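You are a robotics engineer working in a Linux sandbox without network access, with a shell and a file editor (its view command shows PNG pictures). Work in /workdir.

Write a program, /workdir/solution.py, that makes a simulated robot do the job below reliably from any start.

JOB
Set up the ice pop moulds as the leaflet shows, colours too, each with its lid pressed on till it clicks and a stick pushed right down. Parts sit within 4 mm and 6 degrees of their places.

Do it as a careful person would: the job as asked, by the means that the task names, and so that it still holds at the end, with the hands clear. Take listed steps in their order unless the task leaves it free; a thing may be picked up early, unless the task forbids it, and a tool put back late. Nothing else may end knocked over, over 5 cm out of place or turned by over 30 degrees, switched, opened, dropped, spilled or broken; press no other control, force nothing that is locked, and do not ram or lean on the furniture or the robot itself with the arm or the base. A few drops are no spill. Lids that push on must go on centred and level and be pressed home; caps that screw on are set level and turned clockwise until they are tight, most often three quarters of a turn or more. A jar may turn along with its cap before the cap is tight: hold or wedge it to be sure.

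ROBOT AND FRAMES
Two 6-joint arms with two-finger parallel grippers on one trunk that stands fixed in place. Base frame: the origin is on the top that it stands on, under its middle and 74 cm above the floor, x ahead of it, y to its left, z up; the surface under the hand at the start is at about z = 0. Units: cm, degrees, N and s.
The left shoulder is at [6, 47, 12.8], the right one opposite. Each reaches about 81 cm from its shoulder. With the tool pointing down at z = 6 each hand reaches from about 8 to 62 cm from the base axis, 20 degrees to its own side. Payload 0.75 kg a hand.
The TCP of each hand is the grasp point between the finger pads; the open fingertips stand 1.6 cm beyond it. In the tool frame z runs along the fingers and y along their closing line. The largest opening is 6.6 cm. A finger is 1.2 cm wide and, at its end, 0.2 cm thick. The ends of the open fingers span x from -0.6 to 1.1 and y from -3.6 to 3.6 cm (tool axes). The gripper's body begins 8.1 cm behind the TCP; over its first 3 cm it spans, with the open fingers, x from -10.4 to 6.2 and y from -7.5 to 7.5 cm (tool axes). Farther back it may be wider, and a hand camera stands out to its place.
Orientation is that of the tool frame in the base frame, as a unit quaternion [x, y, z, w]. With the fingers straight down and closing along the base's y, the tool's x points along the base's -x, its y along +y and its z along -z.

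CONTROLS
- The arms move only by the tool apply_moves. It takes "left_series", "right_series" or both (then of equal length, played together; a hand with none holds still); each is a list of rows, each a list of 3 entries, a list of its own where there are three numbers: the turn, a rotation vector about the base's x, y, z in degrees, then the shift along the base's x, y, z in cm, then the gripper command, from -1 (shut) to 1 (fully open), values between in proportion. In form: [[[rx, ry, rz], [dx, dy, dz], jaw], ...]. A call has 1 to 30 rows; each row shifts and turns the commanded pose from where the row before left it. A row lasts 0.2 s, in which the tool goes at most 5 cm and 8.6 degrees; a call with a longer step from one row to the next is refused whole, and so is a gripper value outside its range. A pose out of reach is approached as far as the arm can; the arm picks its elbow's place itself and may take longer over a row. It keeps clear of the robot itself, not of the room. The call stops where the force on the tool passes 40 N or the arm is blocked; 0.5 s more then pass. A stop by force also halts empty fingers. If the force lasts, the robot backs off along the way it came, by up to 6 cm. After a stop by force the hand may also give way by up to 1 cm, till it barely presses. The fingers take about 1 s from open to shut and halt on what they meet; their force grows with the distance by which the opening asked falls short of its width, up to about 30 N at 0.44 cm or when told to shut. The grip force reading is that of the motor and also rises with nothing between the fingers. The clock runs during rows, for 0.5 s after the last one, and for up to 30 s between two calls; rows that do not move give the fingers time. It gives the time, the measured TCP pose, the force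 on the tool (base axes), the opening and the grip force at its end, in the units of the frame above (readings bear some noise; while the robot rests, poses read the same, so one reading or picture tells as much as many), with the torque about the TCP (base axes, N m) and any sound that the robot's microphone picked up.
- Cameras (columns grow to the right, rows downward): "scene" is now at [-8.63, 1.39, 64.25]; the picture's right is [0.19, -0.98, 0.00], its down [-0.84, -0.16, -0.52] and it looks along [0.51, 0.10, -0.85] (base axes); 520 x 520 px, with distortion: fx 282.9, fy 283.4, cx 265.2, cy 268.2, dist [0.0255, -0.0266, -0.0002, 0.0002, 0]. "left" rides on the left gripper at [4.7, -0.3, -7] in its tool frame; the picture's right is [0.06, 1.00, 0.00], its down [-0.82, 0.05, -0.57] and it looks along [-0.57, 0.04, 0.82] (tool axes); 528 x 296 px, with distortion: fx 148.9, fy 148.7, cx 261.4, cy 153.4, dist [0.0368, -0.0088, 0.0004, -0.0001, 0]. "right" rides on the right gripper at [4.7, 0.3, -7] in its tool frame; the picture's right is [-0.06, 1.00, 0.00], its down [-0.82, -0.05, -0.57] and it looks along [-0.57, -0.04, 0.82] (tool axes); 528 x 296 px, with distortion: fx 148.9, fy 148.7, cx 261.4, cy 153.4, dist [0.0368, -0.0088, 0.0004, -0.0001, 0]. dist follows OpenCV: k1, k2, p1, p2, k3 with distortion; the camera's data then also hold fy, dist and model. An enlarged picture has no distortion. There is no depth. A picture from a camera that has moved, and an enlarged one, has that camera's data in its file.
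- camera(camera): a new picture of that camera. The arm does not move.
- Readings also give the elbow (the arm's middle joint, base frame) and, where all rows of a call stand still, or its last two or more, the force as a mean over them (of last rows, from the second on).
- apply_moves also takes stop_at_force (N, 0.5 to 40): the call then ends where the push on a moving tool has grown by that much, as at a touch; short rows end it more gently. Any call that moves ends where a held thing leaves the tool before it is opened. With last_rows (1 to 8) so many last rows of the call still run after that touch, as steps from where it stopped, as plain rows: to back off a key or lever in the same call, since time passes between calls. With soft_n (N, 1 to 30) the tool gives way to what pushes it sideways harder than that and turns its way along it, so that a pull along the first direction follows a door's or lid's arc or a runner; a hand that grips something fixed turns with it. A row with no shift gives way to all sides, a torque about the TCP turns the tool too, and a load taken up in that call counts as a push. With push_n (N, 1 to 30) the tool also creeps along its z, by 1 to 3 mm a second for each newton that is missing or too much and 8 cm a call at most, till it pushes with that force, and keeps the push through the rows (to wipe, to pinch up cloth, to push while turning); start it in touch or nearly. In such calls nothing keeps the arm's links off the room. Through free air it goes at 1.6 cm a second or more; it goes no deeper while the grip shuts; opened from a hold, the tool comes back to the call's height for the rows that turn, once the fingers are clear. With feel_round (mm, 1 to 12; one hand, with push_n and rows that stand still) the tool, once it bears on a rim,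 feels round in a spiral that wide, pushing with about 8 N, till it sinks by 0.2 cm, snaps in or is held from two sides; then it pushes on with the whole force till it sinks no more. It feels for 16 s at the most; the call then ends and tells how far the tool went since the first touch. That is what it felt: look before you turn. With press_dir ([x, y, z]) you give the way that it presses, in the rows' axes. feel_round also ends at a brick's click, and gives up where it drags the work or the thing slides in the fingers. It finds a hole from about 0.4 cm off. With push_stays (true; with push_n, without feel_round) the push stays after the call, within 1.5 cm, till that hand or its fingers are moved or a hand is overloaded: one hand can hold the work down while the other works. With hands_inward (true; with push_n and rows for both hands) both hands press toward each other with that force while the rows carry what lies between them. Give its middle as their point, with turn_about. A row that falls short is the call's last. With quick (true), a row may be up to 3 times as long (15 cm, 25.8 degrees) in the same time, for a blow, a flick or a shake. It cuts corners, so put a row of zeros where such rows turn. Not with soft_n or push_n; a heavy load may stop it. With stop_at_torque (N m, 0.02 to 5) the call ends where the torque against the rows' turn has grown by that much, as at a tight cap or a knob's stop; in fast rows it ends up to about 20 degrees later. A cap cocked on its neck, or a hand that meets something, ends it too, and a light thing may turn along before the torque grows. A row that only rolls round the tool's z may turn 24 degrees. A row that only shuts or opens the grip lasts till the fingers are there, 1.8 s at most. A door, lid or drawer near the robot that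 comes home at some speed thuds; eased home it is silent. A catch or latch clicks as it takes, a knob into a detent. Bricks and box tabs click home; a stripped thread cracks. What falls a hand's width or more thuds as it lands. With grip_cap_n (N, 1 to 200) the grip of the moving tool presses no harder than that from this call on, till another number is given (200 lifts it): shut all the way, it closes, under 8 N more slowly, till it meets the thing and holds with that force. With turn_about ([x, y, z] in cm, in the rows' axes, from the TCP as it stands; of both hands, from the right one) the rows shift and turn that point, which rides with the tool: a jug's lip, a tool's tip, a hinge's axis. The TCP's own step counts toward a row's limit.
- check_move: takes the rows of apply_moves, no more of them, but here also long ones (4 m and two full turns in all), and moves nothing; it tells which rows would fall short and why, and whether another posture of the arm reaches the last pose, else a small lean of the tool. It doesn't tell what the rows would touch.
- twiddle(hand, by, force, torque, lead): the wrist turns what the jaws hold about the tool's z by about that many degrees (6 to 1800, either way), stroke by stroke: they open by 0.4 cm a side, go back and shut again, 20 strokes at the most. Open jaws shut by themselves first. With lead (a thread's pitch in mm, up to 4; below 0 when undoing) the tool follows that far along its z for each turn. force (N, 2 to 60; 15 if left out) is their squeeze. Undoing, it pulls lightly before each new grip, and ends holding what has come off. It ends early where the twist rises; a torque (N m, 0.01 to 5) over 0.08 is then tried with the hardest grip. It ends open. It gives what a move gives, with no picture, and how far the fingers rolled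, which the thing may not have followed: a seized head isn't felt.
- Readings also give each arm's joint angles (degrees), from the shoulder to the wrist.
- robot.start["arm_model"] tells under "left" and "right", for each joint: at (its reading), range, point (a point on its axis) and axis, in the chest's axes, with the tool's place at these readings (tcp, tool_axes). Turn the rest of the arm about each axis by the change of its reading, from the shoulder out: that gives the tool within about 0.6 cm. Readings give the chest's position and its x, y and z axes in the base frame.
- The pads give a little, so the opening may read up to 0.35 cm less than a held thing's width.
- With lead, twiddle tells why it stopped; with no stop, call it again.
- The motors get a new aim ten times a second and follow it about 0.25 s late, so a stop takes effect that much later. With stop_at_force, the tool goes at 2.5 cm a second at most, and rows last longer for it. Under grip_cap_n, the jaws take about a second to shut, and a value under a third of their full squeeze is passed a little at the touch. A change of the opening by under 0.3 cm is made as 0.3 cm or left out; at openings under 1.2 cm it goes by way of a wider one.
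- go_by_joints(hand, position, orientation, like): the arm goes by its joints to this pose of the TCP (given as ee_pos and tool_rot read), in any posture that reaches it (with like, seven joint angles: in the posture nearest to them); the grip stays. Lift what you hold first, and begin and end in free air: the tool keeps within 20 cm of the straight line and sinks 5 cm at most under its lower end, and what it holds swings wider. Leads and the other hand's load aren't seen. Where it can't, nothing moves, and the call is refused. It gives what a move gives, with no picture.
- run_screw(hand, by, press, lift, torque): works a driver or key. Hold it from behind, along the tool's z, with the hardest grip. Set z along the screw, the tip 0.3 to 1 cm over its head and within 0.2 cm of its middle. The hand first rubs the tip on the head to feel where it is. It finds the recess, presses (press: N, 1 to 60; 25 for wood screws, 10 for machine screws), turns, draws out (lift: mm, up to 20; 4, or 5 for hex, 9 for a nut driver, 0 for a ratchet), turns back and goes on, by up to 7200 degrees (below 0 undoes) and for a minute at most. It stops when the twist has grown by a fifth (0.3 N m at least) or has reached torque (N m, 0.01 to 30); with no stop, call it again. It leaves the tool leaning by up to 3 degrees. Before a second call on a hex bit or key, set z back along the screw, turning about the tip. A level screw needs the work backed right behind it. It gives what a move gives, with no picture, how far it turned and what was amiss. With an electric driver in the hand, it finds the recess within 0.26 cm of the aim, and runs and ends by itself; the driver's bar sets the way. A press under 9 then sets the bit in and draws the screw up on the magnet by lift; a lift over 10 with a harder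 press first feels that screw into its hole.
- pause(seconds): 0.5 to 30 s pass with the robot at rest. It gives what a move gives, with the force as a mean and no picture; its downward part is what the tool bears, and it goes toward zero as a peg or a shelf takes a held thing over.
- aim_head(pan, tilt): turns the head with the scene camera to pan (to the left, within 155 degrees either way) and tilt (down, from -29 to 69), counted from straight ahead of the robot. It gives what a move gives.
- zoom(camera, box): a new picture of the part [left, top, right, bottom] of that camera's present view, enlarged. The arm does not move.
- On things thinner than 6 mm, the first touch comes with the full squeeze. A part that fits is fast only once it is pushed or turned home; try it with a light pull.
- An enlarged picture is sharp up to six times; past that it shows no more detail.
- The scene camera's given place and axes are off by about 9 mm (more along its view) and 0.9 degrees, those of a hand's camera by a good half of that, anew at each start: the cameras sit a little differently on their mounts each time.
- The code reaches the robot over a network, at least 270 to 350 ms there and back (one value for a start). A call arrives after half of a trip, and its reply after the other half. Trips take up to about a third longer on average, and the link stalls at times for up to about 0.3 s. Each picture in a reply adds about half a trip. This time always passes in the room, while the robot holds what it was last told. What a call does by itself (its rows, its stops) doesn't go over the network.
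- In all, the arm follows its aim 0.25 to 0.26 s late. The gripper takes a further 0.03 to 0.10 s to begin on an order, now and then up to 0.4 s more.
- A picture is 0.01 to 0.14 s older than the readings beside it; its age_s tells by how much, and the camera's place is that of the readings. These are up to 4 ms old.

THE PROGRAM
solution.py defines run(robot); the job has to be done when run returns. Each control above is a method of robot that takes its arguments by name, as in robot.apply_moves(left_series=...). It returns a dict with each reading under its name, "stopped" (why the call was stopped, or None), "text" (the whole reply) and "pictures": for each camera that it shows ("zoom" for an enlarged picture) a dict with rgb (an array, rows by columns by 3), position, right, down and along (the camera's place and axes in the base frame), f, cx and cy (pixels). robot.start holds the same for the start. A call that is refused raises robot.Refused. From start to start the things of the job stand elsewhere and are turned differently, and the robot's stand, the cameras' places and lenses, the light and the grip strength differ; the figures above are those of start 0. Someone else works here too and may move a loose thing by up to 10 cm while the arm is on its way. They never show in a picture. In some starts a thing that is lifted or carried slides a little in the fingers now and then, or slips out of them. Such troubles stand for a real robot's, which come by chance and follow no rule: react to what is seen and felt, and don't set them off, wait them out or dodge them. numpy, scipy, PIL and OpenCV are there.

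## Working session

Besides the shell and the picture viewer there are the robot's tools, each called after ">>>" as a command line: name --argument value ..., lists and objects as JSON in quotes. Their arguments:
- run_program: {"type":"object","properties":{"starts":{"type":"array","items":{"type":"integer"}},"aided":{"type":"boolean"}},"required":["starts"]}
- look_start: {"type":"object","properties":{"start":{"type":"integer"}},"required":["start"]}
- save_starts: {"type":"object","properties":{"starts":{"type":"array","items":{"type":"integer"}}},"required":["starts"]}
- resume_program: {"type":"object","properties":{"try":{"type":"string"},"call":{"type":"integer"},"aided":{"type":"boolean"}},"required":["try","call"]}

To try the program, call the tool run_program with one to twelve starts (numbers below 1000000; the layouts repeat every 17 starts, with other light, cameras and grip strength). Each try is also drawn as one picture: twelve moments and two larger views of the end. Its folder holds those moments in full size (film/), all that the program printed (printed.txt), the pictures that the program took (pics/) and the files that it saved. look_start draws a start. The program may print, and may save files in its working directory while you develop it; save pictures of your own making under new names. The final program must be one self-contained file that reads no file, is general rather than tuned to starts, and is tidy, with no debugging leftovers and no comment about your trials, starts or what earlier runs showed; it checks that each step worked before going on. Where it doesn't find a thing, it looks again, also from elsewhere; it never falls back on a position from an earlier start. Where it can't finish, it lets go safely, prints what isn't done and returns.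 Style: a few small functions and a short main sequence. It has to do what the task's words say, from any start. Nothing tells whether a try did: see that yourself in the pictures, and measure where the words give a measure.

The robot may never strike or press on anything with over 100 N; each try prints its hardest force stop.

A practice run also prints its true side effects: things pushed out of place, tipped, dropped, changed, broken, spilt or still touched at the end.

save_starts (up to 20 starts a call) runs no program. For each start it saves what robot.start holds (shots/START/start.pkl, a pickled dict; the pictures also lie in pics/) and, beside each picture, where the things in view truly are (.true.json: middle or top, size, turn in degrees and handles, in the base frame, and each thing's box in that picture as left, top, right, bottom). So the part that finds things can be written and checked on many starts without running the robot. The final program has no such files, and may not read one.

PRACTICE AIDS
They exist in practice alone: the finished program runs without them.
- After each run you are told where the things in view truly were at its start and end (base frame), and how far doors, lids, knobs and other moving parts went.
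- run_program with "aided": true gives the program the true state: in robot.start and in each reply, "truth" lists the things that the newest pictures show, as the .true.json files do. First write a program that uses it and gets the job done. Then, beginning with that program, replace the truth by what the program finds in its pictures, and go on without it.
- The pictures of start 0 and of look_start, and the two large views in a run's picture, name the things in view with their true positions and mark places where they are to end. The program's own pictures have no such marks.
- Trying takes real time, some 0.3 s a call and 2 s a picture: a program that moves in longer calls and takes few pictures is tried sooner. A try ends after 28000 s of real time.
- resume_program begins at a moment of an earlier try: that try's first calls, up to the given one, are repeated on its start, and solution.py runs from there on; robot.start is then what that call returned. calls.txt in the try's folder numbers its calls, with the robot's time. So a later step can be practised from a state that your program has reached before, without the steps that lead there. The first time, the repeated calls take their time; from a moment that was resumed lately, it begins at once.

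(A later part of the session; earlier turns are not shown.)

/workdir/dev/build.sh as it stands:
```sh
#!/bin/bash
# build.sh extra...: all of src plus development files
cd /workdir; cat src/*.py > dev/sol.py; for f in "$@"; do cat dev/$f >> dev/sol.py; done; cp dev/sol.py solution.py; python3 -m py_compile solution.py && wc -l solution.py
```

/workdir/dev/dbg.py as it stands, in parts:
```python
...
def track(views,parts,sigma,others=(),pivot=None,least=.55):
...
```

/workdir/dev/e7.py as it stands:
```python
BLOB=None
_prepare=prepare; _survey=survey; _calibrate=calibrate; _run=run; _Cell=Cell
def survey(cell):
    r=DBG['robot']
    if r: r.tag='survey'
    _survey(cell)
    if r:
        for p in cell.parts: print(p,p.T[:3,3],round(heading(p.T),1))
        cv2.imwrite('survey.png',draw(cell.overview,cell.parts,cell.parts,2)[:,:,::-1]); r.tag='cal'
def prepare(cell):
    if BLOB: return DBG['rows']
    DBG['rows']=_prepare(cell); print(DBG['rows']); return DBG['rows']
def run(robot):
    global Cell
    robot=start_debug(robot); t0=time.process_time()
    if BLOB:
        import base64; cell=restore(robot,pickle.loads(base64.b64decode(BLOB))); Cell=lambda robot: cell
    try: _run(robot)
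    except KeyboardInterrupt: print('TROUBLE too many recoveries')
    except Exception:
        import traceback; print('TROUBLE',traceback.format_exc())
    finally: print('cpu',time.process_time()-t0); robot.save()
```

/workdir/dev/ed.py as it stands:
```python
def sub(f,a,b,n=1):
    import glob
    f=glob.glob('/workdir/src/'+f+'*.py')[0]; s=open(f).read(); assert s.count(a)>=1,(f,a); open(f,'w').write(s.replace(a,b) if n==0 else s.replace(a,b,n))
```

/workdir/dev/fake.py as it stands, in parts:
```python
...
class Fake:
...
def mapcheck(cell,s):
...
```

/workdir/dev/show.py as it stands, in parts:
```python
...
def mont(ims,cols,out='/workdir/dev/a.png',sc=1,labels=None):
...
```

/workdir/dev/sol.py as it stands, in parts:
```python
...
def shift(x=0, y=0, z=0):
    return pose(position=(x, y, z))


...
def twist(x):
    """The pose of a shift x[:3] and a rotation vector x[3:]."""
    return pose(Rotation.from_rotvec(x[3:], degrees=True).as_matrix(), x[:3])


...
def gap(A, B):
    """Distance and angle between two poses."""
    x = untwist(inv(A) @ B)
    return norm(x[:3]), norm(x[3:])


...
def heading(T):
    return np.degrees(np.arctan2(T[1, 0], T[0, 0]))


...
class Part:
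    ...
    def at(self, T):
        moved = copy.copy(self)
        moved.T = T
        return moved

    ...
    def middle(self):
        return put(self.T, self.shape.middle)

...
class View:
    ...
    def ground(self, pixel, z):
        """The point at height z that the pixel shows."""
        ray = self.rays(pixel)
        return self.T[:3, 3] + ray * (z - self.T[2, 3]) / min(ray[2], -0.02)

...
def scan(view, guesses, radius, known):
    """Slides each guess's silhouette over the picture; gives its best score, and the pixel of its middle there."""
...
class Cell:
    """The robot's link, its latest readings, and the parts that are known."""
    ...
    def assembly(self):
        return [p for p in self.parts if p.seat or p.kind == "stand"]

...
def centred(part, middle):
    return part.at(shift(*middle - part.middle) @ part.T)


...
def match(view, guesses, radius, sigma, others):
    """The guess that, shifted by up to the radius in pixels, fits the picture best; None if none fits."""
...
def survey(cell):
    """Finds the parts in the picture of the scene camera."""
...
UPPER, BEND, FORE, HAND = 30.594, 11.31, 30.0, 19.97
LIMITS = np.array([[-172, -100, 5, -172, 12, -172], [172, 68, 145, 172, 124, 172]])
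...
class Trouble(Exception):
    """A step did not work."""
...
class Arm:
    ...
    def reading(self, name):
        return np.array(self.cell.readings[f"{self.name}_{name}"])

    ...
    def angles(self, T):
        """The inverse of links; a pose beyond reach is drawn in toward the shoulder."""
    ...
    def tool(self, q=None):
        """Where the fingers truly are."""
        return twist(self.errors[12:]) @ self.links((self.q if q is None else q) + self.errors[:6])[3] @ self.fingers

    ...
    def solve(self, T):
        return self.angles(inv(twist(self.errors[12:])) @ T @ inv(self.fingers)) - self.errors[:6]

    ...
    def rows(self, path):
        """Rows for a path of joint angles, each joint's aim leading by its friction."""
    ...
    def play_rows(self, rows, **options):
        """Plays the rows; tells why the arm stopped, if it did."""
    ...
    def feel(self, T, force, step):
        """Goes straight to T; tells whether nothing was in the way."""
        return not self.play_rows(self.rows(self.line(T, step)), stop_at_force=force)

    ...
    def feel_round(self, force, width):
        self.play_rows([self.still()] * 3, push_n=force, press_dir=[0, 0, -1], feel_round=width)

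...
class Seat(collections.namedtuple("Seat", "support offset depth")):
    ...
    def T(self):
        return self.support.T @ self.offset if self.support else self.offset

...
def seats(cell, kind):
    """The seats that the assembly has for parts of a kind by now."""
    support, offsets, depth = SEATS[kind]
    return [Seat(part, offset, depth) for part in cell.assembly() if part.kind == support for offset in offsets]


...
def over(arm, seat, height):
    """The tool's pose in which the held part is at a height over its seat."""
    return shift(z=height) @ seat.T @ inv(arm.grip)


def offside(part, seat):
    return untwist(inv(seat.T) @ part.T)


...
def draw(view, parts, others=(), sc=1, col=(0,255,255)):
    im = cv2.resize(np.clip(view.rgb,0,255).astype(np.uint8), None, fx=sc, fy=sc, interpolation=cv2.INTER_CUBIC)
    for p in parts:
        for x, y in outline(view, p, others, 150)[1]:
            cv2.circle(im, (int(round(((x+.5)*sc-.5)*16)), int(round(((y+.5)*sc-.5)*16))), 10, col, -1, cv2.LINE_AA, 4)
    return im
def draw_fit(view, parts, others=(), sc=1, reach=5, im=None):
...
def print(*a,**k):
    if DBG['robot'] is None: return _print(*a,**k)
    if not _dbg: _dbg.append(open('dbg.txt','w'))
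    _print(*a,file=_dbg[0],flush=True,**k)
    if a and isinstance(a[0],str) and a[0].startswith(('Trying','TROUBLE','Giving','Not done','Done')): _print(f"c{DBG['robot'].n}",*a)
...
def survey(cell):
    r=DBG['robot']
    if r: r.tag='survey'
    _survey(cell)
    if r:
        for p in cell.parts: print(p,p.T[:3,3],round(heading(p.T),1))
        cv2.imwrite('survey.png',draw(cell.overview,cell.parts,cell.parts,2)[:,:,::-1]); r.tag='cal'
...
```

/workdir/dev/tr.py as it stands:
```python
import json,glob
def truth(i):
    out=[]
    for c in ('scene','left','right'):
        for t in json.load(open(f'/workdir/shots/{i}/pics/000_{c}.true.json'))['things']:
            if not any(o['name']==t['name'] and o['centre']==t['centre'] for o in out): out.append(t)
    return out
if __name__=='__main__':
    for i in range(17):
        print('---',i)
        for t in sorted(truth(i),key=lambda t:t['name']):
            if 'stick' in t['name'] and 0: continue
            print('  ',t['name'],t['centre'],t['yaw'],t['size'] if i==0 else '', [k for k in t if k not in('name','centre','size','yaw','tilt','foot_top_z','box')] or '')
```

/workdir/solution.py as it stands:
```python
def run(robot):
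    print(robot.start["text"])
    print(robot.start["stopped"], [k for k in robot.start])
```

```bash
cd /workdir/dev; cat > p.py <<'E'
from ed import sub
# 7 reach
sub('e_','''    def angles(self, T):
        """The inverse of links; a pose beyond reach is drawn in toward the shoulder."""''','''    def angles(self, T, spare=0.01):
        """The inverse of links; a pose is drawn in toward the shoulder till the arm has that much length to spare."""''')
sub('e_','(UPPER + FORE - 0.01)','(UPPER + FORE - spare)')
sub('e_','''    def solve(self, T):
        return self.angles(inv(twist(self.errors[12:])) @ T @ inv(self.fingers)) - self.errors[:6]

    def reaches(self, T):
        q = self.solve(T)
        return q[2] > BEND + 14 and''','''    def solve(self, T, spare=0.45):
        return self.angles(inv(twist(self.errors[12:])) @ T @ inv(self.fingers), spare) - self.errors[:6]

    def reaches(self, T):
        q = self.solve(T, 0.01)
        return q[2] > BEND + 15 and''')
sub('e_','''            if reply["stopped"]:
                break
''','''            if reply["stopped"] or "out of reach" in reply["text"]:
                break
''')
sub('e_','''        stopped = self.play_rows(self.rows(path))
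        if stopped:
            raise Trouble(f"the {self.name} arm was stopped: {stopped}")
''','''        stopped = self.play_rows(self.rows(path))
        if stopped or gap(self.tool(), self.tool(path[-1]))[0] > 5:
            raise Trouble(f"the {self.name} arm did not get through: {stopped or 'it fell short'}")
''')
sub('f_','max(height - low, 0)) @ T), *LIMITS)','max(height - low, 0)) @ T, 1.2), *LIMITS)')
# 1 slide_in
sub('h_','''    return offside(part, seat)[2] < 0.4
''','''    return offside(part, seat)[2] < 2
''')
sub('h_','''"""Lowers a mould or a stick, gently at first; tells whether it has gone down to the bottom."""''','''"""Lowers a mould or a stick, gently at first, and presses it down; tells whether it has gone in."""''')
sub('h_','error[2] > 0.45 or norm','error[2] > 0.33 or norm')
# 2 snap_on
sub('h_','''    arm.feel(over(arm, seat, 0.1), 5, 0.2)
    for force in (8''','''    for _ in range(2):
        if offside(arm.held, seat)[2] > 0.35:
            arm.feel(over(arm, seat, 0.05), 5, 0.2)
            print("   feel", offside(arm.held, seat), arm.reading("force"))
    if offside(arm.held, seat)[2] > 0.35:
        arm.feel_round(8, 5)
        print("   round", offside(arm.held, seat), arm.reading("force"))
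    for force in (8''')
# 6 patches
sub('d_','norm(point[:2]) > 6 and','norm(point[:2]) > 7.5 and')
E
python3 p.py; grep -n "lid" ../runs/030_start400/dbg.txt | head -0; awk '/CARRY white lid c 266/,/CARRY white lid c 4/' ../runs/030_start400/dbg.txt | cut -c1-170 | head -90; cat resume.py
```

```text
CARRY white lid c 266 t 505.9
plan white lid left 0.64 1.3 0.64 pink mould
   fit#61 c268 lidx1 ok 1.00 n 200 tries 1 [ 0.01  0.04  0.12 -0.02  0.   -0.  ]
   fit#62 c270 lidx1 ok 0.99 n 287 tries 1 [ 0.   -0.06 -0.07 -0.05  0.03 -0.  ]
   width 1.29 [-1.2  2.5  2.2] [ 0.03 -0.11  0.09  0.16  0.2   0.61]
   fit#63 c280 standx9 ok 0.73 n 230 tries 1 [-0.06  0.01 -0.1   0.35  0.09 -0.5 ]
   fit#64 c280 lidx1 ok 0.99 n 118 tries 1 [ 0.15  0.02 -0.05 -0.1  -0.89  0.12]
   fit#65 c282 standx9 ok 0.77 n 215 tries 1 [ 0.01 -0.01  0.    0.32  0.02 -0.06]
   fit#66 c282 lidx1 ok 0.99 n 124 tries 1 [ 0.    0.02 -0.01 -0.07 -0.1   0.14]
   over [ 0.11  0.06  0.88  0.28 -0.05  0.03]
   !! c 286 stopped in row 4 (left hand): the force on the tool changed by as much as was asked; the commanded pose now li None
   press 8 [ 0.   -0.43  0.76 -1.26  0.19  0.54] [0.9 0.9 8.4] 
   fit#67 c291 standx9 ok 0.72 n 216 tries 11 [-0.07 -0.12 -0.    0.37  0.01 -0.62]
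   fit#68 c291 lidx1 ok 0.99 n 122 tries 1 [ 0.    0.02  0.   -0.04 -0.08  0.19]
   fit#69 c293 standx9 ok 0.71 n 194 tries 1 [ 0.   -0.02 -0.06  0.21 -0.01 -0.01]
   fit#70 c293 lidx1 ok 0.99 n 126 tries 1 [ 0.    0.02  0.   -0.1  -0.04  0.21]
   over [-0.05 -0.02  1.19 -0.37 -0.09  0.01]
   !! c 295 stopped in row 6 (left hand): the force on the tool changed by as much as was asked; the commanded pose now li None
   press 8 [-0.15 -0.21  0.83 -0.55  0.46  0.17] [ 1.7  0.3 12.5] 
   fit#71 c300 standx9 ok 0.69 n 210 tries 11 [-0.01  0.02  0.    0.19  0.   -0.07]
   fit#72 c300 lidx1 ok 0.99 n 117 tries 1 [ 0.    0.02  0.   -0.08 -0.01  0.16]
   fit#73 c302 standx9 ok 0.73 n 200 tries 1 [ 0.04 -0.02 -0.02  0.1  -0.06  0.09]
   fit#74 c302 lidx1 ok 0.99 n 122 tries 1 [ 0.    0.02 -0.   -0.09 -0.01  0.12]
   over [ 0.07  0.08  1.07 -0.3  -0.11  0.02]
   !! c 304 stopped in row 5 (left hand): the force on the tool changed by as much as was asked; the commanded pose now li None
   press 8 [-0.05 -0.33  0.86 -1.4   0.1   0.32] [ 0.5 -0.4  8.5] 
   fit#75 c309 standx9 ok 0.71 n 213 tries 1 [-0.   -0.03  0.07  0.23 -0.08 -0.2 ]
   fit#76 c309 lidx1 ok 0.98 n 124 tries 1 [-0.    0.02  0.   -0.1  -0.04  0.18]
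   fit#77 c311 standx9 ok 0.70 n 204 tries 11 [-0.03  0.   -0.07  0.06 -0.08  0.03]
   fit#78 c311 lidx1 ok 0.99 n 124 tries 1 [ 0.    0.02 -0.   -0.12 -0.    0.17]
   over [-0.03  0.08  0.92 -0.28  0.09 -0.04]
   !! c 313 stopped in row 5 (left hand): the force on the tool changed by as much as was asked; the commanded pose now li None
   press 8 [-0.13 -0.27  0.89 -1.32  0.15  0.13] [0.9 0.2 9.5] 
   fit#79 c318 standx9 ok 0.72 n 223 tries 1 [ 0.04  0.05  0.03  0.06 -0.06 -0.05]
   fit#80 c318 lidx1 ok 0.99 n 120 tries 1 [ 0.    0.02  0.   -0.09  0.04  0.19]
   fit#81 c320 standx9 ok 0.71 n 197 tries 1 [-0.03 -0.05  0.   -0.04 -0.08 -0.03]
   fit#82 c320 lidx1 ok 0.99 n 127 tries 1 [-0.    0.02  0.   -0.1  -0.08  0.13]
   over [ 0.    0.09  1.    0.19 -0.1  -0.22]
   !! c 324 stopped in row 5 (left hand): the force on the tool changed by as much as was asked; the commanded pose now li None
   press 8 [-0.11 -0.39  0.84 -1.2   0.42  0.  ] [ 1.9 -0.5  9.1] 
   fit#83 c329 standx9 ok 0.75 n 238 tries 1 [ 0.04  0.03  0.02  0.08 -0.08  0.03]
   fit#84 c329 lidx1 ok 0.99 n 119 tries 1 [ 0.    0.02 -0.   -0.11 -0.03  0.12]
   fit#85 c331 standx9 ok 0.74 n 207 tries 1 [-0.04 -0.   -0.04  0.08 -0.11 -0.2 ]
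   fit#86 c331 lidx1 ok 0.98 n 123 tries 1 [-0.    0.02  0.02 -0.09 -0.08  0.25]
   over [ 0.   -0.05  1.03  0.3  -0.14 -0.03]
   !! c 333 stopped in row 3 (left hand): the force on the tool changed by as much as was asked; the commanded pose now li None
   press 8 [-0.17 -0.35  0.86 -0.82  0.44  0.29] [ 0.9 -0.6 10.4] 
Trying again: the white lid does not go into its place.
   fit#87 c341 lidx1 ok 0.99 n 217 tries 1 [-0.01  0.03 -0.01 -0.    0.03  0.12]
   !! c 343 stopped in row 5 (left hand): the force on the tool changed by as much as was asked; the commanded pose now li None
   group blue holder [ 0.21 -0.03  0.02  0.    0.03  0.54]
   still there wood row 0.79 264
   still there white lid 1.0 120
   still there white lid 1.0 110
   still there white lid 1.0 136
   still there white lid 1.0 158
   still there white lid 1.0 127
   still there wood stick 0.96 140
   still there wood stick 0.97 137
   still there wood stick 0.94 134
   still there wood stick 0.97 132
   still there wood stick 0.97 129
   still there wood stick 0.94 126
   stock {'leaflet': 1, 'stand': 1, 'lid': 6, 'rack': 1, 'holder': 1, 'mould': 6, 'stick': 6} missing []
CARRY white lid c 365 t 657.2
plan white lid right 0.89 1.3 0.64 pink mould
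   fit#88 c368 lidx1 ok 1.00 n 162 tries 1 [ 0.03 -0.05 -0.02  0.02 -0.01  0.07]
   fit#89 c370 lidx1 ok 1.00 n 228 tries 1 [ 0.01  0.01 -0.02  0.1  -0.01 -0.01]
   width 1.29 [ 3.   1.9 -0.4] [ 0.08  0.07  0.05 -0.16  0.13 -0.  ]
   fit#90 c380 standx9 ok 0.75 n 227 tries 1 [-0.08  0.09  0.07  0.11 -0.07  0.33]
   fit#91 c380 lidx1 ok 0.99 n 125 tries 1 [-0.01  0.01 -0.08 -0.07 -0.55  0.19]
   fit#92 c382 standx9 ok 0.71 n 194 tries 11 [ 0.02 -0.01 -0.04 -0.01  0.01  0.05]
   fit#93 c382 lidx1 ok 0.99 n 124 tries 1 [ 0.    0.01 -0.   -0.06 -0.01  0.22]
   over [ 0.09 -0.05  0.45 -0.08  0.19  0.05]
   press 8 [ 0.2  -0.02  0.42  0.64 -1.    0.21] [1.3 4.  8.2] 
   press 14 [ 0.31  0.26  0.36  1.71 -1.91  0.17] [-0.2  2.1 12.6] 
   press 20 [ 0.51  0.4   0.29  2.48 -2.99  0.23] [-1.6 -0.1 17.6] 
   !! c 388  snap
   press 25 [ 0.66  0.51  0.16  2.8  -4.2   0.59] [-2.6 -3.2 25.7] snap
   fit#94 c394 standx10 ok 0.58 n 252 tries 11 [ 0.11  0.23 -0.17 -0.32 -0.17 -0.96]
   fit#95 c394 lidx1 ok 0.99 n 178 tries 1 [ 0.17  0.04  0.33 -0.45 -0.4   0.83]
   inspect True [ 0.17  0.04  0.33 -0.45 -0.4   0.83]
CARRY white lid c 394 t 720.3
plan white lid left 0.64 1.3 0.64 pink mould
   fit#96 c398 lidx1 ok 1.00 n 236 tries 1 [ 0.02 -0.14  0.08 -0.03  0.01 -0.03]
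   fit#97 c400 lidx1 ok 0.99 n 285 tries 1 [ 0.01  0.02 -0.04 -0.06  0.05  0.02]
   width 1.29 [-3.1  6.2  0.4] [ 0.04 -0.13  0.03  0.37  0.36  0.09]
   fit#98 c410 standx10 ok 0.72 n 265 tries 1 [-0.14  0.22  0.19  0.41  0.05  0.62]
   fit#99 c410 lidx1 ok 0.92 n 113 tries 1 [ 0.16  0.03 -0.06 -0.2  -0.34  0.18]
   fit#100 c412 standx10 ok 0.75 n 264 tries 1 [ 0.01  0.   -0.    0.36  0.03 -0.06]
import sys,pickle,base64,glob
run=glob.glob('/workdir/runs/'+sys.argv[1].replace('_','_start'))[0]; ck=pickle.load(open(run+'/ck.pkl','rb')); n=int(sys.argv[2])
s=open('/workdir/dev/sol.py').read().replace('BLOB=None','BLOB=%r'%base64.b64encode(pickle.dumps(ck[n])).decode())
open('/workdir/solution.py','w').write(s); print(run,n)
```

```bash
cd /workdir/dev; cat > p.py <<'E'
from ed import sub
sub('h_','''    return track([view], cell.assembly(), [0.3, 0.3, 0.15, 0.2, 0.2, 0.8], cell.parts, seat.T, 0.45)''',
'''    parts = [p for p in cell.assembly() if p.seat is not seat]
    return track([view], parts, [0.3, 0.3, 0.15, 0.2, 0.2, 0.8], cell.parts, seat.T, 0.45)''')
sub('d_','''    best, most = None, 30
    scores, pixels = scan(view, guesses, radius, others)
    for i in np.argsort(-scores)[:3 + len(guesses) // 10]:
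        guess = centred(guesses[i], view.ground(pixels[i], guesses[i].middle[2]))
        reaches = (14, 9, 9) if guess.kind == "row" else (14, 9, 5, 3, 3)
        found =''','''    best, most, reaches = None, 30, (14, 9, 5, 3, 3)
    scores, pixels = scan(view, guesses, radius, others)
    order = np.argsort(-scores)[:3 + len(guesses) // 10]
    guesses = [centred(guesses[i], view.ground(pixels[i], guesses[i].middle[2])) for i in order]
    if guesses[0].kind == "row":  # it also fits fairly well one stick farther along
        guesses, reaches = [p.at(p.T @ shift(x)) for p in guesses for x in (0, -PITCH, PITCH)], (14, 9, 9)
    for guess in guesses:
        found =''')
sub('b_','''RACK_SLOTS = [3.4 * (i - 2.5) for i in range(6)]
FLOOR, SHOULDER, MOULD, STICK, PLUG, RACK_FLOOR, RACK_DEPTH, TIP = 0.8, 5.0, 7.2, 11.4, 0.7, 0.6, 2.4, 1.6
''','''FLOOR, SHOULDER, MOULD, STICK, PLUG, TIP = 0.8, 5.0, 7.2, 11.4, 0.7, 1.6
RACK_FLOOR, RACK_DEPTH, PITCH = 0.6, 2.4, 3.4
RACK_SLOTS = [PITCH * (i - 2.5) for i in range(6)]
''')
sub('i_','''    if kind == "stick" and not part.stands:  # it rests on a face or on an edge
''','''    part.depth = max([s.depth for s in seats(cell, kind) if norm((s.T - part.T)[:2, 3]) < 1.5], default=0) * part.stands
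    if kind == "stick" and part.T[2, 2] > 0.97 and not part.depth:  # only the rack holds it upright
        part.T[2, 3] = RACK_FLOOR
    if kind == "stick" and not part.stands:  # it rests on a face or on an edge
''')
E
python3 p.py; ./build.sh dbg.py e7.py; cat fake.py; time python3 fake.py 030_start403 030_start410
```

```text
1908 solution.py
from rp import *
from tr import truth
class Fake:
    def __init__(s,run,tag='survey'):
        L=pickle.load(open(f'/workdir/runs/{run}/log.pkl','rb')); s.src=[l['pic'] for l in L if l['tag']==tag and l['cam']=='scene']
        s.s=int(run.split('start')[1]); s.start=pickle.load(open(f'/workdir/shots/{s.s%17}/start.pkl','rb')); s.n=0
        s.start['pictures']['scene']=s.src[0]
    def camera(s,camera): return dict(pictures={camera:s.src[0]})
    def zoom(s,camera,box):
        s.n+=1; w=s.src[0]; k=520/(box[2]-box[0]); p=dict(w,f=w['f']*k,cx=(w['cx']-box[0])*k,cy=(w['cy']-box[1])*k); p.pop('dist'); p.pop('fy')
        v=View(p,1); y,x=np.mgrid[:520,:520]; P=put(v.T,np.stack([(x-p['cx'])/p['f'],(y-p['cy'])/p['f'],0*x+1],-1)*50); im=np.zeros((520,520,3),np.uint8)
        for q in sorted(s.src,key=lambda q:q['f']):
            sv=View(q,1); u=sv.pixels(P).astype(np.float32); m=sv.shows(u,1)
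            if m.any(): im[m]=cv2.remap(q['rgb'],u,None,cv2.INTER_CUBIC)[m]
        return dict(pictures=dict(zoom=dict(p,rgb=im)))
def mapcheck(cell,s):
    tr=truth(s%17); A=[];B=[]
    for p in cell.parts:
        key={'holder':'holder','stand':'stand','mould':p.colour,'lid':'lid','stick':'pop stick'}.get(p.kind); c=[t for t in tr if key and key in t['name']]
        if c:
            t=min(c,key=lambda t:norm(p.T[:2,3]-t['centre'][:2]))
            if norm(p.T[:2,3]-t['centre'][:2])<3: A.append(p.T[:2,3]);B.append(t['centre'][:2])
    A,B=np.array(A),np.array(B); a,b=A-A.mean(0),B-B.mean(0); u,_,v=np.linalg.svd(a.T@b); e=norm(a@u@v-b,axis=1)
    return f"n {len(A)} rms {np.sqrt((e**2).mean()):.2f} max {e.max():.2f} scale {norm(a)/norm(b):.3f}"
if __name__=='__main__':
    ims=[]
    for run in sys.argv[1:]:
        r=Fake(run); cell=Cell(r); t=time.process_time()
        survey(cell); w=cell.overview
        print(run,mapcheck(cell,r.s),dict(collections.Counter(p.kind for p in cell.parts)),untwist(cell.scene_error),'zooms',r.n,round(time.process_time()-t,1)); ims.append(draw(w,cell.parts,cell.parts,1.3)[100:560])
    mont(ims,3)
030_start403 n 16 rms 0.12 max 0.28 scale 1.001 {'holder': 1, 'leaflet': 1, 'stand': 1, 'mould': 6, 'lid': 6, 'rack': 1, 'stick': 6} [ 0.    0.23  0.43  0.56 -0.17  0.1 ] zooms 18 20.0
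030_start410 n 10 rms 0.05 max 0.09 scale 0.999 {'holder': 1, 'leaflet': 1, 'stand': 1, 'mould': 6, 'lid': 6} [ 0.   -0.09 -0.15 -0.64  0.19 -0.12] zooms 23 26.7
real	0m47.909s
user	0m47.192s
sys	0m0.673s
```

```bash
cd /workdir/dev; head -24 ../runs/030_start410/dbg.txt; cat rp.py; cat > t.py <<'E'
import fake, sys
from fake import *
import rp
g=match.__globals__; _m=g['match']; _f=g['_fit']; IM=[]
def m(view,guesses,radius,sigma,others):
    if guesses[0].kind!='row': return _m(view,guesses,radius,sigma,others)
    def spy(*a,**k):
        r=_f(*a,**k); T=r.motion@a[1][0].T; print('   ',round(r.share,2),round(r.count),T[:3,3],round(heading(T),1)); return r
    g['fit']=spy
    try: p=_m(view,guesses,radius,sigma,others)
    finally: g['fit']=_f
    print('row',guesses[0].middle,radius,p and p.T[:3,3]); IM.append(draw_fit(view,[p] if p else [],others)); return p
g['match']=m
r=Fake(sys.argv[1]); cell=Cell(r); survey(cell); mont(IM[:6]+[draw(cell.overview,cell.parts,cell.parts,1)],3)
print([t['centre'] for t in truth(r.s%17) if 'pop stick' in t['name']])
E
python3 t.py 030_start410 | tail -70; cat mont.py
```

```text
blue holder [53.73 -1.17  0.  ] -179.2
white leaflet [58.3  31.59  0.  ] -88.9
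steel stand [15.9  12.85  0.  ] 89.4
pink mould [23.47 30.5   0.  ] 79.8
pink mould [30.59 44.51  0.  ] 123.7
green mould [29.3  34.22  0.  ] 161.9
green mould [42.39 29.2   0.  ] 31.8
yellow mould [39.05 13.14  0.  ] 65.0
yellow mould [27.88 16.95  0.  ] 89.7
white lid [29.67  0.87  0.  ] 18.8
white lid [21.42 -5.25  0.  ] 115.4
white lid [ 31.81 -16.8    0.  ] 88.8
white lid [ 19.55 -26.95   0.  ] 39.9
white lid [ 26.49 -21.64   0.  ] 70.3
white lid [ 36.37 -34.06   0.  ] 67.5
right 9 [ 1.06 -0.01 -0.13 -1.69 -0.79  3.23  0.25 -0.33 -1.29 -0.16  0.25  0.18 -0.17  0.89 -0.05  0.05  0.1   0.19] 0.2733520700503976
   fit#1 c46 fingersx1 ok 0.98 n 41 tries 1 [ 0.24  0.08 -0.1   0.01  0.   -0.02]
   fingers [ 0.24  0.08 -0.1 ]
left 9 [-0.59  0.11  0.19  1.5  -1.26  0.2   0.38 -0.24  0.31  0.06  0.14  0.08 -0.6   0.94 -0.03  0.04 -0.19  0.57] 0.35581488820162577
   fit#2 c65 fingersx1 ok 0.99 n 51 tries 1 [ 0.19 -0.02  0.    0.01  0.   -0.02]
   fingers [ 0.19 -0.02  0.  ]
   group steel stand [ 0.04 -0.    0.01 -0.    0.    0.11]
   still there blue holder 0.99 287
   still there pink mould 0.95 183
import sys; sys.path.insert(0,'/workdir/dev')
from sol import *
import sol
from show import mont
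def load(run):
    L={l['n']:l for l in pickle.load(open(f'/workdir/runs/{run}/log.pkl','rb'))}
    F=pickle.load(open(f'/workdir/runs/{run}/fits.pkl','rb')); out={}
    for k,f in F.items():
        views=[]
        for n,T,g in f['views']:
            v=View(L[n]['pic'],g); v.T=T; v.cam=L[n]['cam']; v.truth=L[n]['truth']; views.append(v)
        out[k]=dict(f,views=views,parts=[Part(*p) for p in f['parts']],others=[Part(*p) for p in f['others']],k=k,run=run)
    return out
def redo(f,sigma=None,least=None):
    parts=[Part(p.kind,p.colour,p.T) for p in f['parts']]; others=[Part(p.kind,p.colour,p.T) for p in f['others']]
    sol._track(f['views'],parts,f['sigma'] if sigma is None else sigma,others,f['pivot'],0 if least is None else least)
    r=sol._fit(f['views'],parts,f['pivot'],[1e-4]*6,[int(2*min(f['views'][0].focal[0],700)/300+2)],others)
    return r,parts,others
def pic(f,r,moved,others,sc=1,i=0):
    im=draw_fit(f['views'][i],moved,others+moved,sc); cv2.putText(im,f"{f['run'][9:]}:{f['k']} {r.share:.2f} {r.count:.0f}",(3,14),0,.5,(255,255,0),1); return im
exec(open('/workdir/dev/df.py').read())
    0.06 15 [64.47  9.4  -0.01] 0.2
    0.04 8 [71.27  9.15  0.11] -3.2
    0.12 15 [70.85 11.77 -0.1 ] 16.6
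    0.1 17 [67.64 10.83  0.  ] 15.7
    0.14 13 [74.18 12.73 -0.02] 17.5
    0.08 10 [71.31 11.98  0.29] 21.1
    0.08 12 [68.3  10.28  0.35] 30.9
    0.14 10 [74.65 13.27  0.75] 20.8
    0.05 11 [67.6   8.79 -0.5 ] 173.8
    0.02 5 [71.25  7.87 -0.16] 170.7
    0.07 17 [64.57  9.37  0.01] 175.3
row [71.18  8.94  7.5 ] 35.86206896551724 None
    0.47 124 [ 49.97 -24.12  -0.  ] 121.6
    0.4 107 [ 51.66 -26.95  -0.  ] 121.1
    0.39 101 [ 48.17 -21.2   -0.  ] 121.8
    0.32 84 [ 53.48 -29.9   -0.  ] 121.5
    0.36 83 [ 55.16 -32.6   -0.  ] 124.1
    0.41 109 [ 51.65 -26.94  -0.  ] 121.2
    0.28 73 [ 53.7  -29.16  -0.  ] 154.7
    0.23 62 [ 57.02 -30.72   0.  ] 154.7
    0.25 65 [ 50.47 -27.25  -0.  ] 155.5
    0.31 81 [ 50.5  -23.42   0.  ] 129.6
    0.27 70 [ 51.81 -25.49  -0.  ] 132.5
    0.29 73 [ 47.78 -20.53   0.  ] 130.9
    0.35 77 [ 46.49 -18.34  -0.  ] 120.5
    0.38 98 [ 48.16 -21.2   -0.  ] 121.8
    0.45 118 [ 44.23 -15.45  -0.  ] 124.0
    0.22 55 [ 52.3  -21.19  -0.  ] 160.7
    0.16 41 [ 55.49 -22.34  -0.  ] 160.2
    0.25 63 [ 49.09 -20.06  -0.  ] 160.8
row [ 51.24 -24.26   7.5 ] 135.4418604651163 None
    0.09 17 [ 61.67 -70.36  -0.  ] 177.1
    0.1 24 [ 64.95 -71.09  -0.  ] 172.8
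    0.11 16 [ 58.25 -70.26  -0.  ] 177.3
    0.08 19 [ 63.12 -70.63   0.  ] 164.6
    0.08 19 [ 66.46 -71.78   0.  ] 168.6
    0.08 15 [ 59.15 -69.04  -0.  ] 164.3
    0.09 18 [ 61.79 -69.75  -0.  ] 168.2
    0.1 24 [ 65.83 -71.35   0.  ] 169.6
    0.09 14 [ 58.92 -69.28  -0.  ] 170.4
    0.09 17 [ 61.73 -70.34  -0.  ] -1.6
    0.11 15 [ 58.61 -70.4   -0.  ] 1.8
    0.11 25 [ 65.21 -70.89  -0.  ] -4.0
    0.17 29 [ 62.47 -71.61   0.  ] 10.6
    0.09 17 [ 58.37 -71.53   0.  ] 5.0
    0.12 26 [ 65.   -70.18  -0.  ] 9.6
    0.05 12 [ 62.91 -70.63  -0.  ] 157.2
    0.05 12 [ 65.58 -71.84  -0.  ] 153.6
    0.08 16 [ 60.13 -69.39   0.  ] 154.9
row [ 61.3  -69.99   7.5 ] 131.4942528735632 None
    0.09 22 [66.4  9.9 -0. ] 4.2
    0.11 25 [62.98  9.61 -0.  ] 3.5
    0.08 18 [70.35 10.12  0.  ] 6.2
    0.04 9 [65.68  8.76 -0.  ] -0.8
    0.06 15 [62.49  8.88 -0.  ] -0.0
    0.01 3 [69.78  8.27 -0.  ] -1.9
    0.12 17 [70.38 11.4   0.  ] 15.3
    0.11 19 [66.73 10.48 -0.  ] 15.1
    0.12 12 [72.86 12.32 -0.  ] 17.1
    0.06 13 [65.88  9.53 -0.  ] 10.6
    0.04 10 [63.5   7.87  0.  ] 17.5
    0.11 24 [69.25 10.5  -0.  ] 11.3
    0.07 10 [68.18 11.01 -0.  ] 21.3
    0.08 14 [65.08  9.21 -0.  ] 26.6
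    0.11 11 [71.24 12.17 -0.  ] 20.6
    0.05 12 [65.83  8.23 -0.  ] 172.7
    0.03 7 [70.25  7.76  0.  ] 171.4
    0.08 18 [63.37  9.11  0.  ] 175.9
row [69.57  8.58  7.5 ] 35.86206896551724 None
[[45.3, -18.1, 6.3], [47.2, -20.9, 6.3], [48.9, -23.9, 6.3], [50.5, -26.9, 6.3], [52.4, -29.7, 6.3], [54.1, -32.7, 6.3]]
import sys,cv2,numpy as np
# usage: mont.py out cols scale files...
out,cols,sc=sys.argv[1],int(sys.argv[2]),float(sys.argv[3])
ims=[cv2.imread(f) for f in sys.argv[4:]]
ims=[cv2.resize(i,None,fx=sc,fy=sc,interpolation=cv2.INTER_CUBIC if sc>1 else cv2.INTER_AREA) for i in ims]
H=max(i.shape[0] for i in ims);W=max(i.shape[1] for i in ims)
rows=(len(ims)+cols-1)//cols
m=np.zeros((rows*H,cols*W,3),np.uint8)
for k,i in enumerate(ims):
    i=i.copy(); cv2.putText(i,sys.argv[4+k].split('/')[-1][:-4],(3,14),0,0.45,(0,255,255),1)
    m[k//cols*H:k//cols*H+i.shape[0],k%cols*W:k%cols*W+i.shape[1]]=i
cv2.imwrite(out,m)
```

```bash
cd /workdir/dev; cat > t.py <<'E'
import fake, sys
from fake import *
g=match.__globals__; _m=g['match']; _f=g['_fit']; IM=[]
def m(view,guesses,radius,sigma,others):
    if guesses[0].kind!='row' or norm(guesses[0].middle[:2]-[50,-25])>6: return _m(view,guesses,radius,sigma,others)
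    R=[]
    def spy(*a,**k):
        r=_f(*a,**k); T=r.motion@a[1][0].T; R.append((r.share,a[1][0].at(T))); return r
    g['fit']=spy
    try: p=_m(view,guesses,radius,sigma,others)
    finally: g['fit']=_f
    R.sort(key=lambda r:-r[0]); print([(round(s,2),q.T[:3,3],round(heading(q.T),1)) for s,q in R[:3]])
    IM.append(np.clip(view.rgb,0,255).astype(np.uint8)); IM.append(draw_fit(view,[R[0][1]],others)); return p
g['match']=m
r=Fake(sys.argv[1]); cell=Cell(r); survey(cell); mont(IM[:6],2)
E
python3 t.py 030_start410; cat show.py; grep -n "row\|stock" ../runs/030_start410/dbg.txt | head
```

```text
[(np.float64(0.52), array([ 51.46, -24.26,  -0.55]), np.float64(120.9)), (np.float64(0.5), array([ 52.88, -27.04,  -0.2 ]), np.float64(120.7)), (np.float64(0.49), array([ 53.03, -27.1 ,  -0.36]), np.float64(120.6))]
[(np.float64(0.47), array([ 49.97, -24.12,  -0.  ]), np.float64(121.6)), (np.float64(0.45), array([ 44.23, -15.45,  -0.  ]), np.float64(124.0)), (np.float64(0.41), array([ 51.65, -26.94,  -0.  ]), np.float64(121.2))]
import sys,pickle,cv2,numpy as np
def mont(ims,cols,out='/workdir/dev/a.png',sc=1,labels=None):
    ims=[cv2.resize(np.ascontiguousarray(i),None,fx=sc,fy=sc,interpolation=cv2.INTER_CUBIC if sc>=1 else cv2.INTER_AREA) for i in ims]
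    H=max(i.shape[0] for i in ims);W=max(i.shape[1] for i in ims);rows=(len(ims)+cols-1)//cols
    m=np.zeros((rows*H,cols*W,3),np.uint8)
    for k,i in enumerate(ims):
        if i.ndim==2: i=np.dstack([i]*3)
        if labels is not None: cv2.putText(i,str(labels[k]),(3,14),0,0.5,(255,255,0),1)
        m[k//cols*H:k//cols*H+i.shape[0],k%cols*W:k%cols*W+i.shape[1]]=i
    cv2.imwrite(out,m[:,:,::-1])
if __name__=='__main__':
    L=pickle.load(open(f'/workdir/runs/{sys.argv[1]}/log.pkl','rb'))
    sel=sys.argv[4:]
    idx=[i for i,l in enumerate(L) if l['tag'] in sel or str(i) in sel]
    mont([L[i]['pic']['rgb'] for i in idx],int(sys.argv[2]),sc=float(sys.argv[3]),labels=[f"{i} {L[i]['tag']}" for i in idx])
48:   !! c 123 stopped in row 7 (right hand): the force on the tool changed by as much as was asked; the commanded pose now l None
77:   !! c 175 stopped in row 5 (left hand): the force on the tool changed by as much as was asked; the commanded pose now li None
78:   !! c 176 stopped in row 4 (left hand): the force on the tool changed by as much as was asked; the commanded pose now li None
165:   !! c 304 stopped in row 7 (left hand): the force on the tool changed by as much as was asked; the commanded pose now li None
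271:   !! c 444 stopped in row 3 (right hand): the force on the tool changed by as much as was asked; the commanded pose now l None
297:   !! c 482 stopped in row 3 (right hand): the force on the tool changed by as much as was asked; the commanded pose now l None
323:   !! c 516 stopped in row 3 (right hand): the force on the tool changed by as much as was asked; the commanded pose now l None
324:   !! c 517 stopped in row 5 (right hand): the force on the tool changed by as much as was asked; the commanded pose now l None
377:   still there wood row 0.05 138
378:   group wood row None
```

View /workdir/dev/a.png

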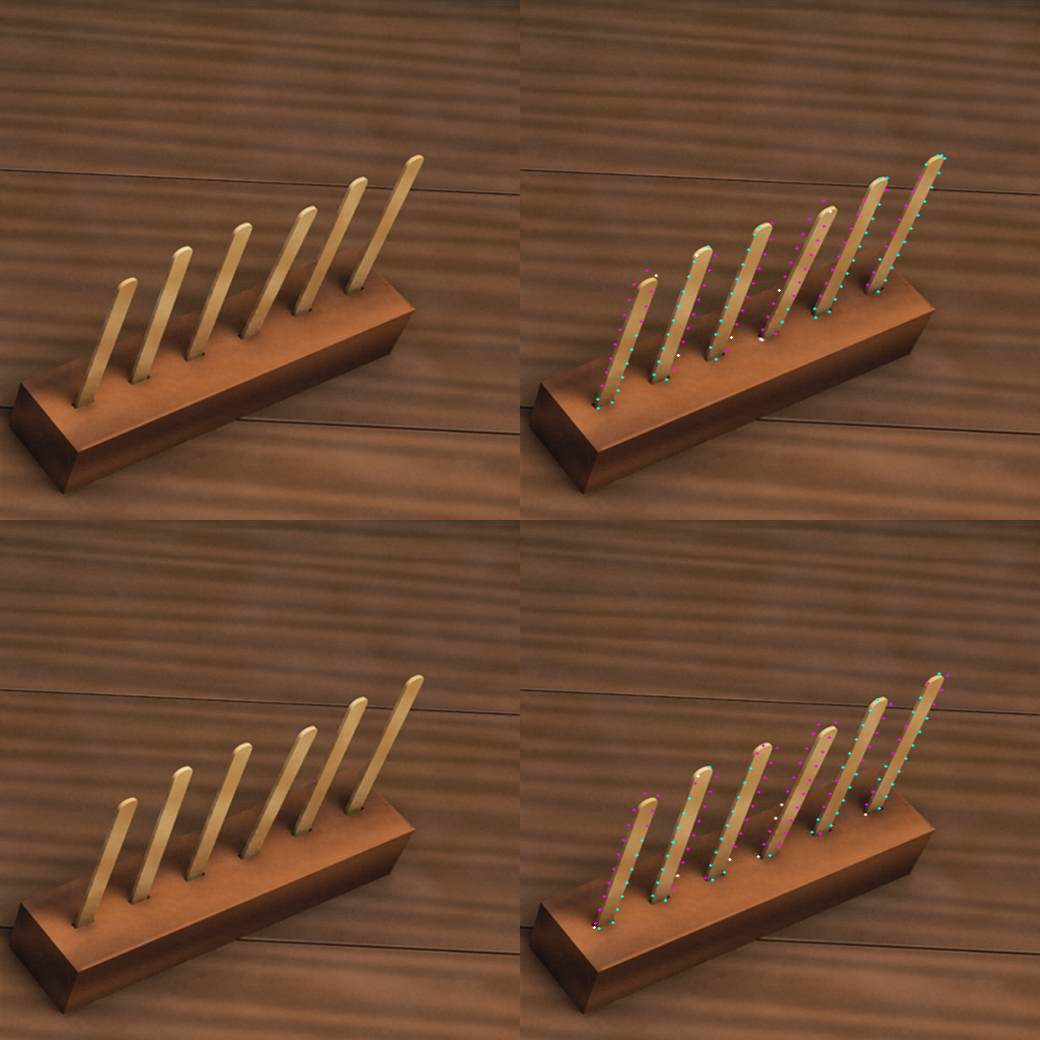

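```bash
cd /workdir/dev; sed -n '24,42p;365,420p' ../runs/030_start410/dbg.txt | cut -c1-180
```

```text
   still there pink mould 0.95 183
   still there pink mould 0.97 194
   still there green mould 1.0 144
   still there green mould 1.0 159
   still there yellow mould 0.93 165
   still there yellow mould 0.91 171
   still there white lid 1.0 116
   still there white lid 1.0 130
   still there white lid 1.0 120
   still there white lid 1.0 140
   still there white lid 1.0 128
   still there white lid 0.92 120
{'pink': (25.3, 28), 'green': (8.2, 71), 'yellow': (46.9, 49)}
{'pink': (25.6, 45), 'green': (8.2, 24), 'yellow': (50.3, 66)}
[['pink', 'yellow', 'green'], ['green', 'pink', 'yellow']]
CARRY blue holder c 106 t 159.7
plan blue holder right 0.74 0.8 0.64 steel stand
   fit#3 c109 holderx1 ok 0.99 n 294 tries 1 [-0.02  0.06  0.11  0.02  0.16 -0.08]
   fit#4 c111 holderx1 ok 0.99 n 192 tries 1 [-0.   -0.02 -0.01  0.06  0.04  0.02]
   down 2.3 True [ 0.02  0.18  2.    0.44 -0.04 -0.13] [0.2 5.4 1.3]
   down 0.3 True [ 0.09 -0.06  0.59 -0.11 -0.48 -0.05] [0.9 2.  0.6]
   home [ 0.06  0.   -0.19 -0.18 -0.9   0.08]
   fit#155 c569 standx17 ok 0.81 n 549 tries 1 [-0.07 -0.   -0.01 -0.16 -0.2   0.19]
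   fit#156 c569 stickx1 ok 0.99 n 53 tries 1 [ 0.   -0.01 -0.07 -0.19  0.12 -0.48]
   inspect True [ 0.   -0.01 -0.07 -0.19  0.12 -0.48]
CARRY wood stick c 569 t 1046.0
plan wood stick right 0.16 0.2 0.16 white lid
   fit#157 c571 stickx1 FAILED 0.00 n 13 tries 11 [ 0.  0.  0. -0. -0. -0.]
   width 1.78 [4.3 1.3 1.2] [-0.64  4.74 -4.59 -0.22 -0.67  0.56]
Trying again: the fingers did not get hold of the wood stick.
   group blue holder [-0.23  0.16  0.01 -0.03 -0.02  0.29]
   still there wood row 0.05 138
   group wood row None
   still there wood stick 0.04 130
   still there wood stick 0.03 129
   still there wood stick 0.06 127
   still there wood stick 0.09 124
   still there wood stick 0.07 124
   still there wood stick 0.08 121
   made out wood stick 149 0.71 [ 47.44 -19.52   8.79] [ 0. -0.  1.] 0
   MADE 1 c 591 (array([ 47.44, -19.52,   8.79]), array([ 0., -0.,  1.]), 121, True, 0) cpu 8.2
   TRUTH ice pop stick [47.4, -20.9, 6.3] -60.0 0
   made out wood stick 100 0.65 [ 45.77 -16.54   6.29] [-0.04 -0.02 -1.  ] 0
   MADE 2 c 597 (array([ 45.77, -16.54,   6.29]), array([0.04, 0.02, 1.  ]), 124, True, 0) cpu 8.5
   TRUTH ice pop stick [45.8, -17.8, 6.3] -60.0 2
   stock {'leaflet': 1, 'stand': 1, 'rack': 1, 'holder': 1, 'mould': 6, 'lid': 6, 'stick': 6} missing []
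CARRY wood stick c 597 t 1111.4
plan wood stick right 0.16 0.2 0.16 white lid
   fit#158 c599 stickx1 ok 0.66 n 131 tries 11 [ 0.06 -0.12 -0.02  0.46 -0.16 -1.47]
   fit#159 c601 stickx1 ok 0.70 n 144 tries 11 [ 0.01 -0.01 -0.    0.38 -0.11 -0.26]
   width 0.0 [-2.1 -3.2 -1.2] [ 0.01 -0.21  0.09  0.11  0.19  0.24]
Trying again: the fingers did not get hold of the wood stick.
   group blue holder [-0.22  0.16  0.01 -0.03 -0.02  0.3 ]
   still there wood stick 0.74 153
   still there wood stick 0.03 131
   still there wood stick 0.04 129
   still there wood stick 0.06 127
   still there wood stick 0.08 124
   still there wood stick 0.08 123
   still there wood stick 0.08 120
   made out wood stick 155 0.72 [ 47.43 -19.52   8.3 ] [-0.    0.01 -1.  ] 0
   MADE 3 c 625 (array([ 47.43, -19.52,   8.3 ]), array([ 0.  , -0.01,  1.  ]), -59, True, 0) cpu 7.6
   TRUTH ice pop stick [47.4, -20.9, 6.3] -60.0 0
   stock {'leaflet': 1, 'stand': 1, 'rack': 1, 'holder': 1, 'mould': 6, 'lid': 6, 'stick': 6} missing []
CARRY wood stick c 625 t 1170.0
plan wood stick right 0.95 0.2 0.37 white lid
   fit#160 c627 stickx1 ok 0.73 n 137 tries 1 [ 0.02  0.1  -0.2  -0.03 -0.25 -3.39]
   fit#161 c629 stickx1 ok 0.74 n 147 tries 1 [ 0.02  0.04 -0.02 -0.02 -0.03 -0.42]
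   width 0.08 [-0.5  0.7  4. ] [ 0.02 -0.01  0.14 -0.48  0.01  0.01]
   fit#162 c639 standx18 ok 0.87 n 381 tries 1 [-0.15  0.14  0.01 -0.17 -0.1   0.12]
   fit#163 c639 lidx1 ok 0.97 n 101 tries 1 [ 0.01 -0.01  0.    0.    0.01  0.14]
   fit#164 c640 lidx1 ok 0.99 n 142 tries 1 [ 0.06 -0.03  0.   -0.    0.    0.  ]
   side 0.64 84
   fit#165 c640 stickx1 ok 0.73 n 169 tries 1 [ 0.2   0.01 -0.23 -0.06  0.11  0.28]
   fit#166 c642 standx18 ok 0.87 n 414 tries 1 [ 0.   -0.01 -0.04 -0.1  -0.07 -0.01]
```

```bash
cd /workdir/dev; cat > p.py <<'E'
from ed import sub
sub('c_','''    starts = np.r_[np.zeros((1, 6)), np.random''','''    play = 2 if parts[0].kind == "row" else 1  # its sticks lean a little, each in its own way
    starts = np.r_[np.zeros((1, 6)), np.random''')
sub('c_','0.3 * reach + 0.5, 0.02 * reach + 0.9, 7)','0.3 * reach + 0.5, 0.02 * reach + 0.9 * play, 7)')
E
python3 p.py; ./build.sh dbg.py e7.py; cat > t.py <<'E'
import fake, sys
from fake import *
g=match.__globals__; _m=g['match']; _f=g['_fit']
def m(view,guesses,radius,sigma,others):
    if guesses[0].kind!='row': return _m(view,guesses,radius,sigma,others)
    R=[]
    def spy(*a,**k):
        r=_f(*a,**k); T=r.motion@a[1][0].T; R.append((r.share,T[:2,3])); return r
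    g['fit']=spy
    try: p=_m(view,guesses,radius,sigma,others)
    finally: g['fit']=_f
    R.sort(key=lambda r:-r[0]); S.append((round(float(R[0][0]),2),round(float(max([s for s,q in R if norm(q-R[0][1])>2.5],default=0)),2))); return p
g['match']=m
for run in sys.argv[1:]:
    S=[]; r=Fake(run); cell=Cell(r); t=time.process_time(); survey(cell)
    print(run,mapcheck(cell,r.s),len(cell.parts),S,round(time.process_time()-t),flush=True)
E
export OMP_NUM_THREADS=1 OPENBLAS_NUM_THREADS=1; (python3 t.py 030_start40{0,1,2,3,4,5} 025_start24{2,4,7} 025_start303 > /tmp/o1 2>&1 &) ; python3 t.py 030_start4{06,07,08,09,10,11} 025_start30{6,7,8,9} > /tmp/o2 2>&1; sleep 20; cat /tmp/o1 /tmp/o2
```

```text
1909 solution.py
030_start400 n 16 rms 0.09 max 0.19 scale 1.001 22 [(0.94, 0.86)] 19
030_start401 n 16 rms 0.08 max 0.19 scale 1.001 22 [(0.8, 0.7)] 20
030_start402 n 16 rms 0.11 max 0.23 scale 1.001 21 [(0.22, 0.2), (0.91, 0.86)] 35
030_start403 n 16 rms 0.13 max 0.28 scale 1.001 22 [(0.32, 0.3), (0.78, 0.74)] 24
030_start404 n 16 rms 0.14 max 0.28 scale 1.003 22 [(0.12, 0.09), (0.23, 0.21), (0.08, 0.07), (0.95, 0.88)] 24
030_start405 n 16 rms 0.10 max 0.22 scale 1.001 22 [(0.96, 0.92)] 20
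025_start242 n 16 rms 0.13 max 0.30 scale 1.002 22 [(0.96, 0.9)] 17
025_start244 n 9 rms 0.06 max 0.13 scale 0.999 14 [(0.19, 0.19), (0.4, 0.4), (0.47, 0.46), (0.22, 0.17), (0.34, 0.32), (0.43, 0.4), (0.17, 0.17), (0.09, 0.07), (0.22, 0.16), (0.31, 0.31)] 32
025_start247 n 16 rms 0.10 max 0.20 scale 1.001 22 [(0.93, 0.85)] 19
030_start406 n 10 rms 0.06 max 0.15 scale 1.000 22 [(0.41, 0.37), (0.14, 0.13), (0.68, 0.58)] 23
030_start407 n 16 rms 0.14 max 0.28 scale 1.003 21 [(0.82, 0.73)] 18
030_start408 n 16 rms 0.09 max 0.22 scale 1.000 22 [(0.79, 0.71)] 21
030_start409 n 16 rms 1.41 max 2.44 scale 0.977 22 [(0.47, 0.38), (0.04, 0.04), (0.89, 0.81)] 21
030_start410 n 16 rms 0.11 max 0.19 scale 1.002 22 [(0.76, 0.7)] 24
030_start411 n 16 rms 0.09 max 0.26 scale 1.000 22 [(0.36, 0.36), (0.93, 0.87)] 21
025_start306 n 16 rms 0.10 max 0.22 scale 1.001 22 [(0.82, 0.72)] 16
025_start307 n 16 rms 0.09 max 0.20 scale 1.001 22 [(0.9, 0.82)] 17
025_start308 n 16 rms 0.09 max 0.17 scale 1.001 22 [(0.79, 0.73)] 16
025_start309 n 16 rms 0.10 max 0.26 scale 1.000 22 [(0.95, 0.85)] 19
```

```bash
cd /workdir/dev; export OMP_NUM_THREADS=1 OPENBLAS_NUM_THREADS=1; python3 fake.py 030_start406 030_start409 025_start244 030_start402 030_start407; for s in 030_start406 030_start409 025_start244 030_start402 030_start407; do echo $s; grep -m22 -E "^(blue|white|steel|pink|green|yellow|brown|wood) " ../runs/$s/dbg.txt | awk '{print $2}' | sort | uniq -c | tr '\n' ' '; grep -m1 "^brown rack" ../runs/$s/dbg.txt; echo; done
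```

```text
030_start406 n 10 rms 0.06 max 0.15 scale 1.000 {'holder': 1, 'leaflet': 1, 'stand': 1, 'mould': 6, 'lid': 6, 'rack': 1, 'stick': 6} [ 0.    0.28  0.99 -0.04 -0.59  0.21] zooms 18 20.9
030_start409 n 16 rms 1.41 max 2.44 scale 0.977 {'holder': 1, 'leaflet': 1, 'stand': 1, 'mould': 6, 'lid': 6, 'rack': 1, 'stick': 6} [-0.   -0.39 -1.08 -0.16 -0.49  0.25] zooms 19 19.8
025_start244 n 9 rms 0.06 max 0.13 scale 0.999 {'holder': 1, 'leaflet': 1, 'stand': 1, 'mould': 5, 'lid': 6} [ 0.    0.35  0.59  1.22 -0.77  0.42] zooms 24 31.2
030_start402 n 16 rms 0.11 max 0.23 scale 1.001 {'holder': 1, 'stand': 1, 'mould': 6, 'lid': 6, 'rack': 1, 'stick': 6} [-0.   -0.04 -0.08 -0.21  0.24 -0.13] zooms 26 31.0
030_start407 n 16 rms 0.14 max 0.28 scale 1.003 {'holder': 1, 'leaflet': 1, 'stand': 1, 'mould': 6, 'lid': 5, 'rack': 1, 'stick': 6} [ 0.   -0.45 -0.77 -0.   -0.85  0.48] zooms 16 15.6
030_start406
      1 holder       1 leaflet       6 lid       6 mould       1 stand 
030_start409
      1 holder       1 leaflet       6 lid       6 mould       1 rack       1 stand       6 stick brown rack [ 51.03 -27.58   0.  ] 95.3

025_start244
      1 holder       1 leaflet       6 lid       5 mould       1 rack       1 stand       6 stick brown rack [ 51.15 -12.93   0.  ] 83.5

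030_start402
      1 holder       6 lid       6 mould       1 rack       1 stand       6 stick brown rack [ 48.4  -34.42   0.  ] 85.3

030_start407
      1 holder       1 leaflet       5 lid       6 mould       1 rack       1 stand       6 stick brown rack [ 52.29 -47.73   0.  ] 99.4
```

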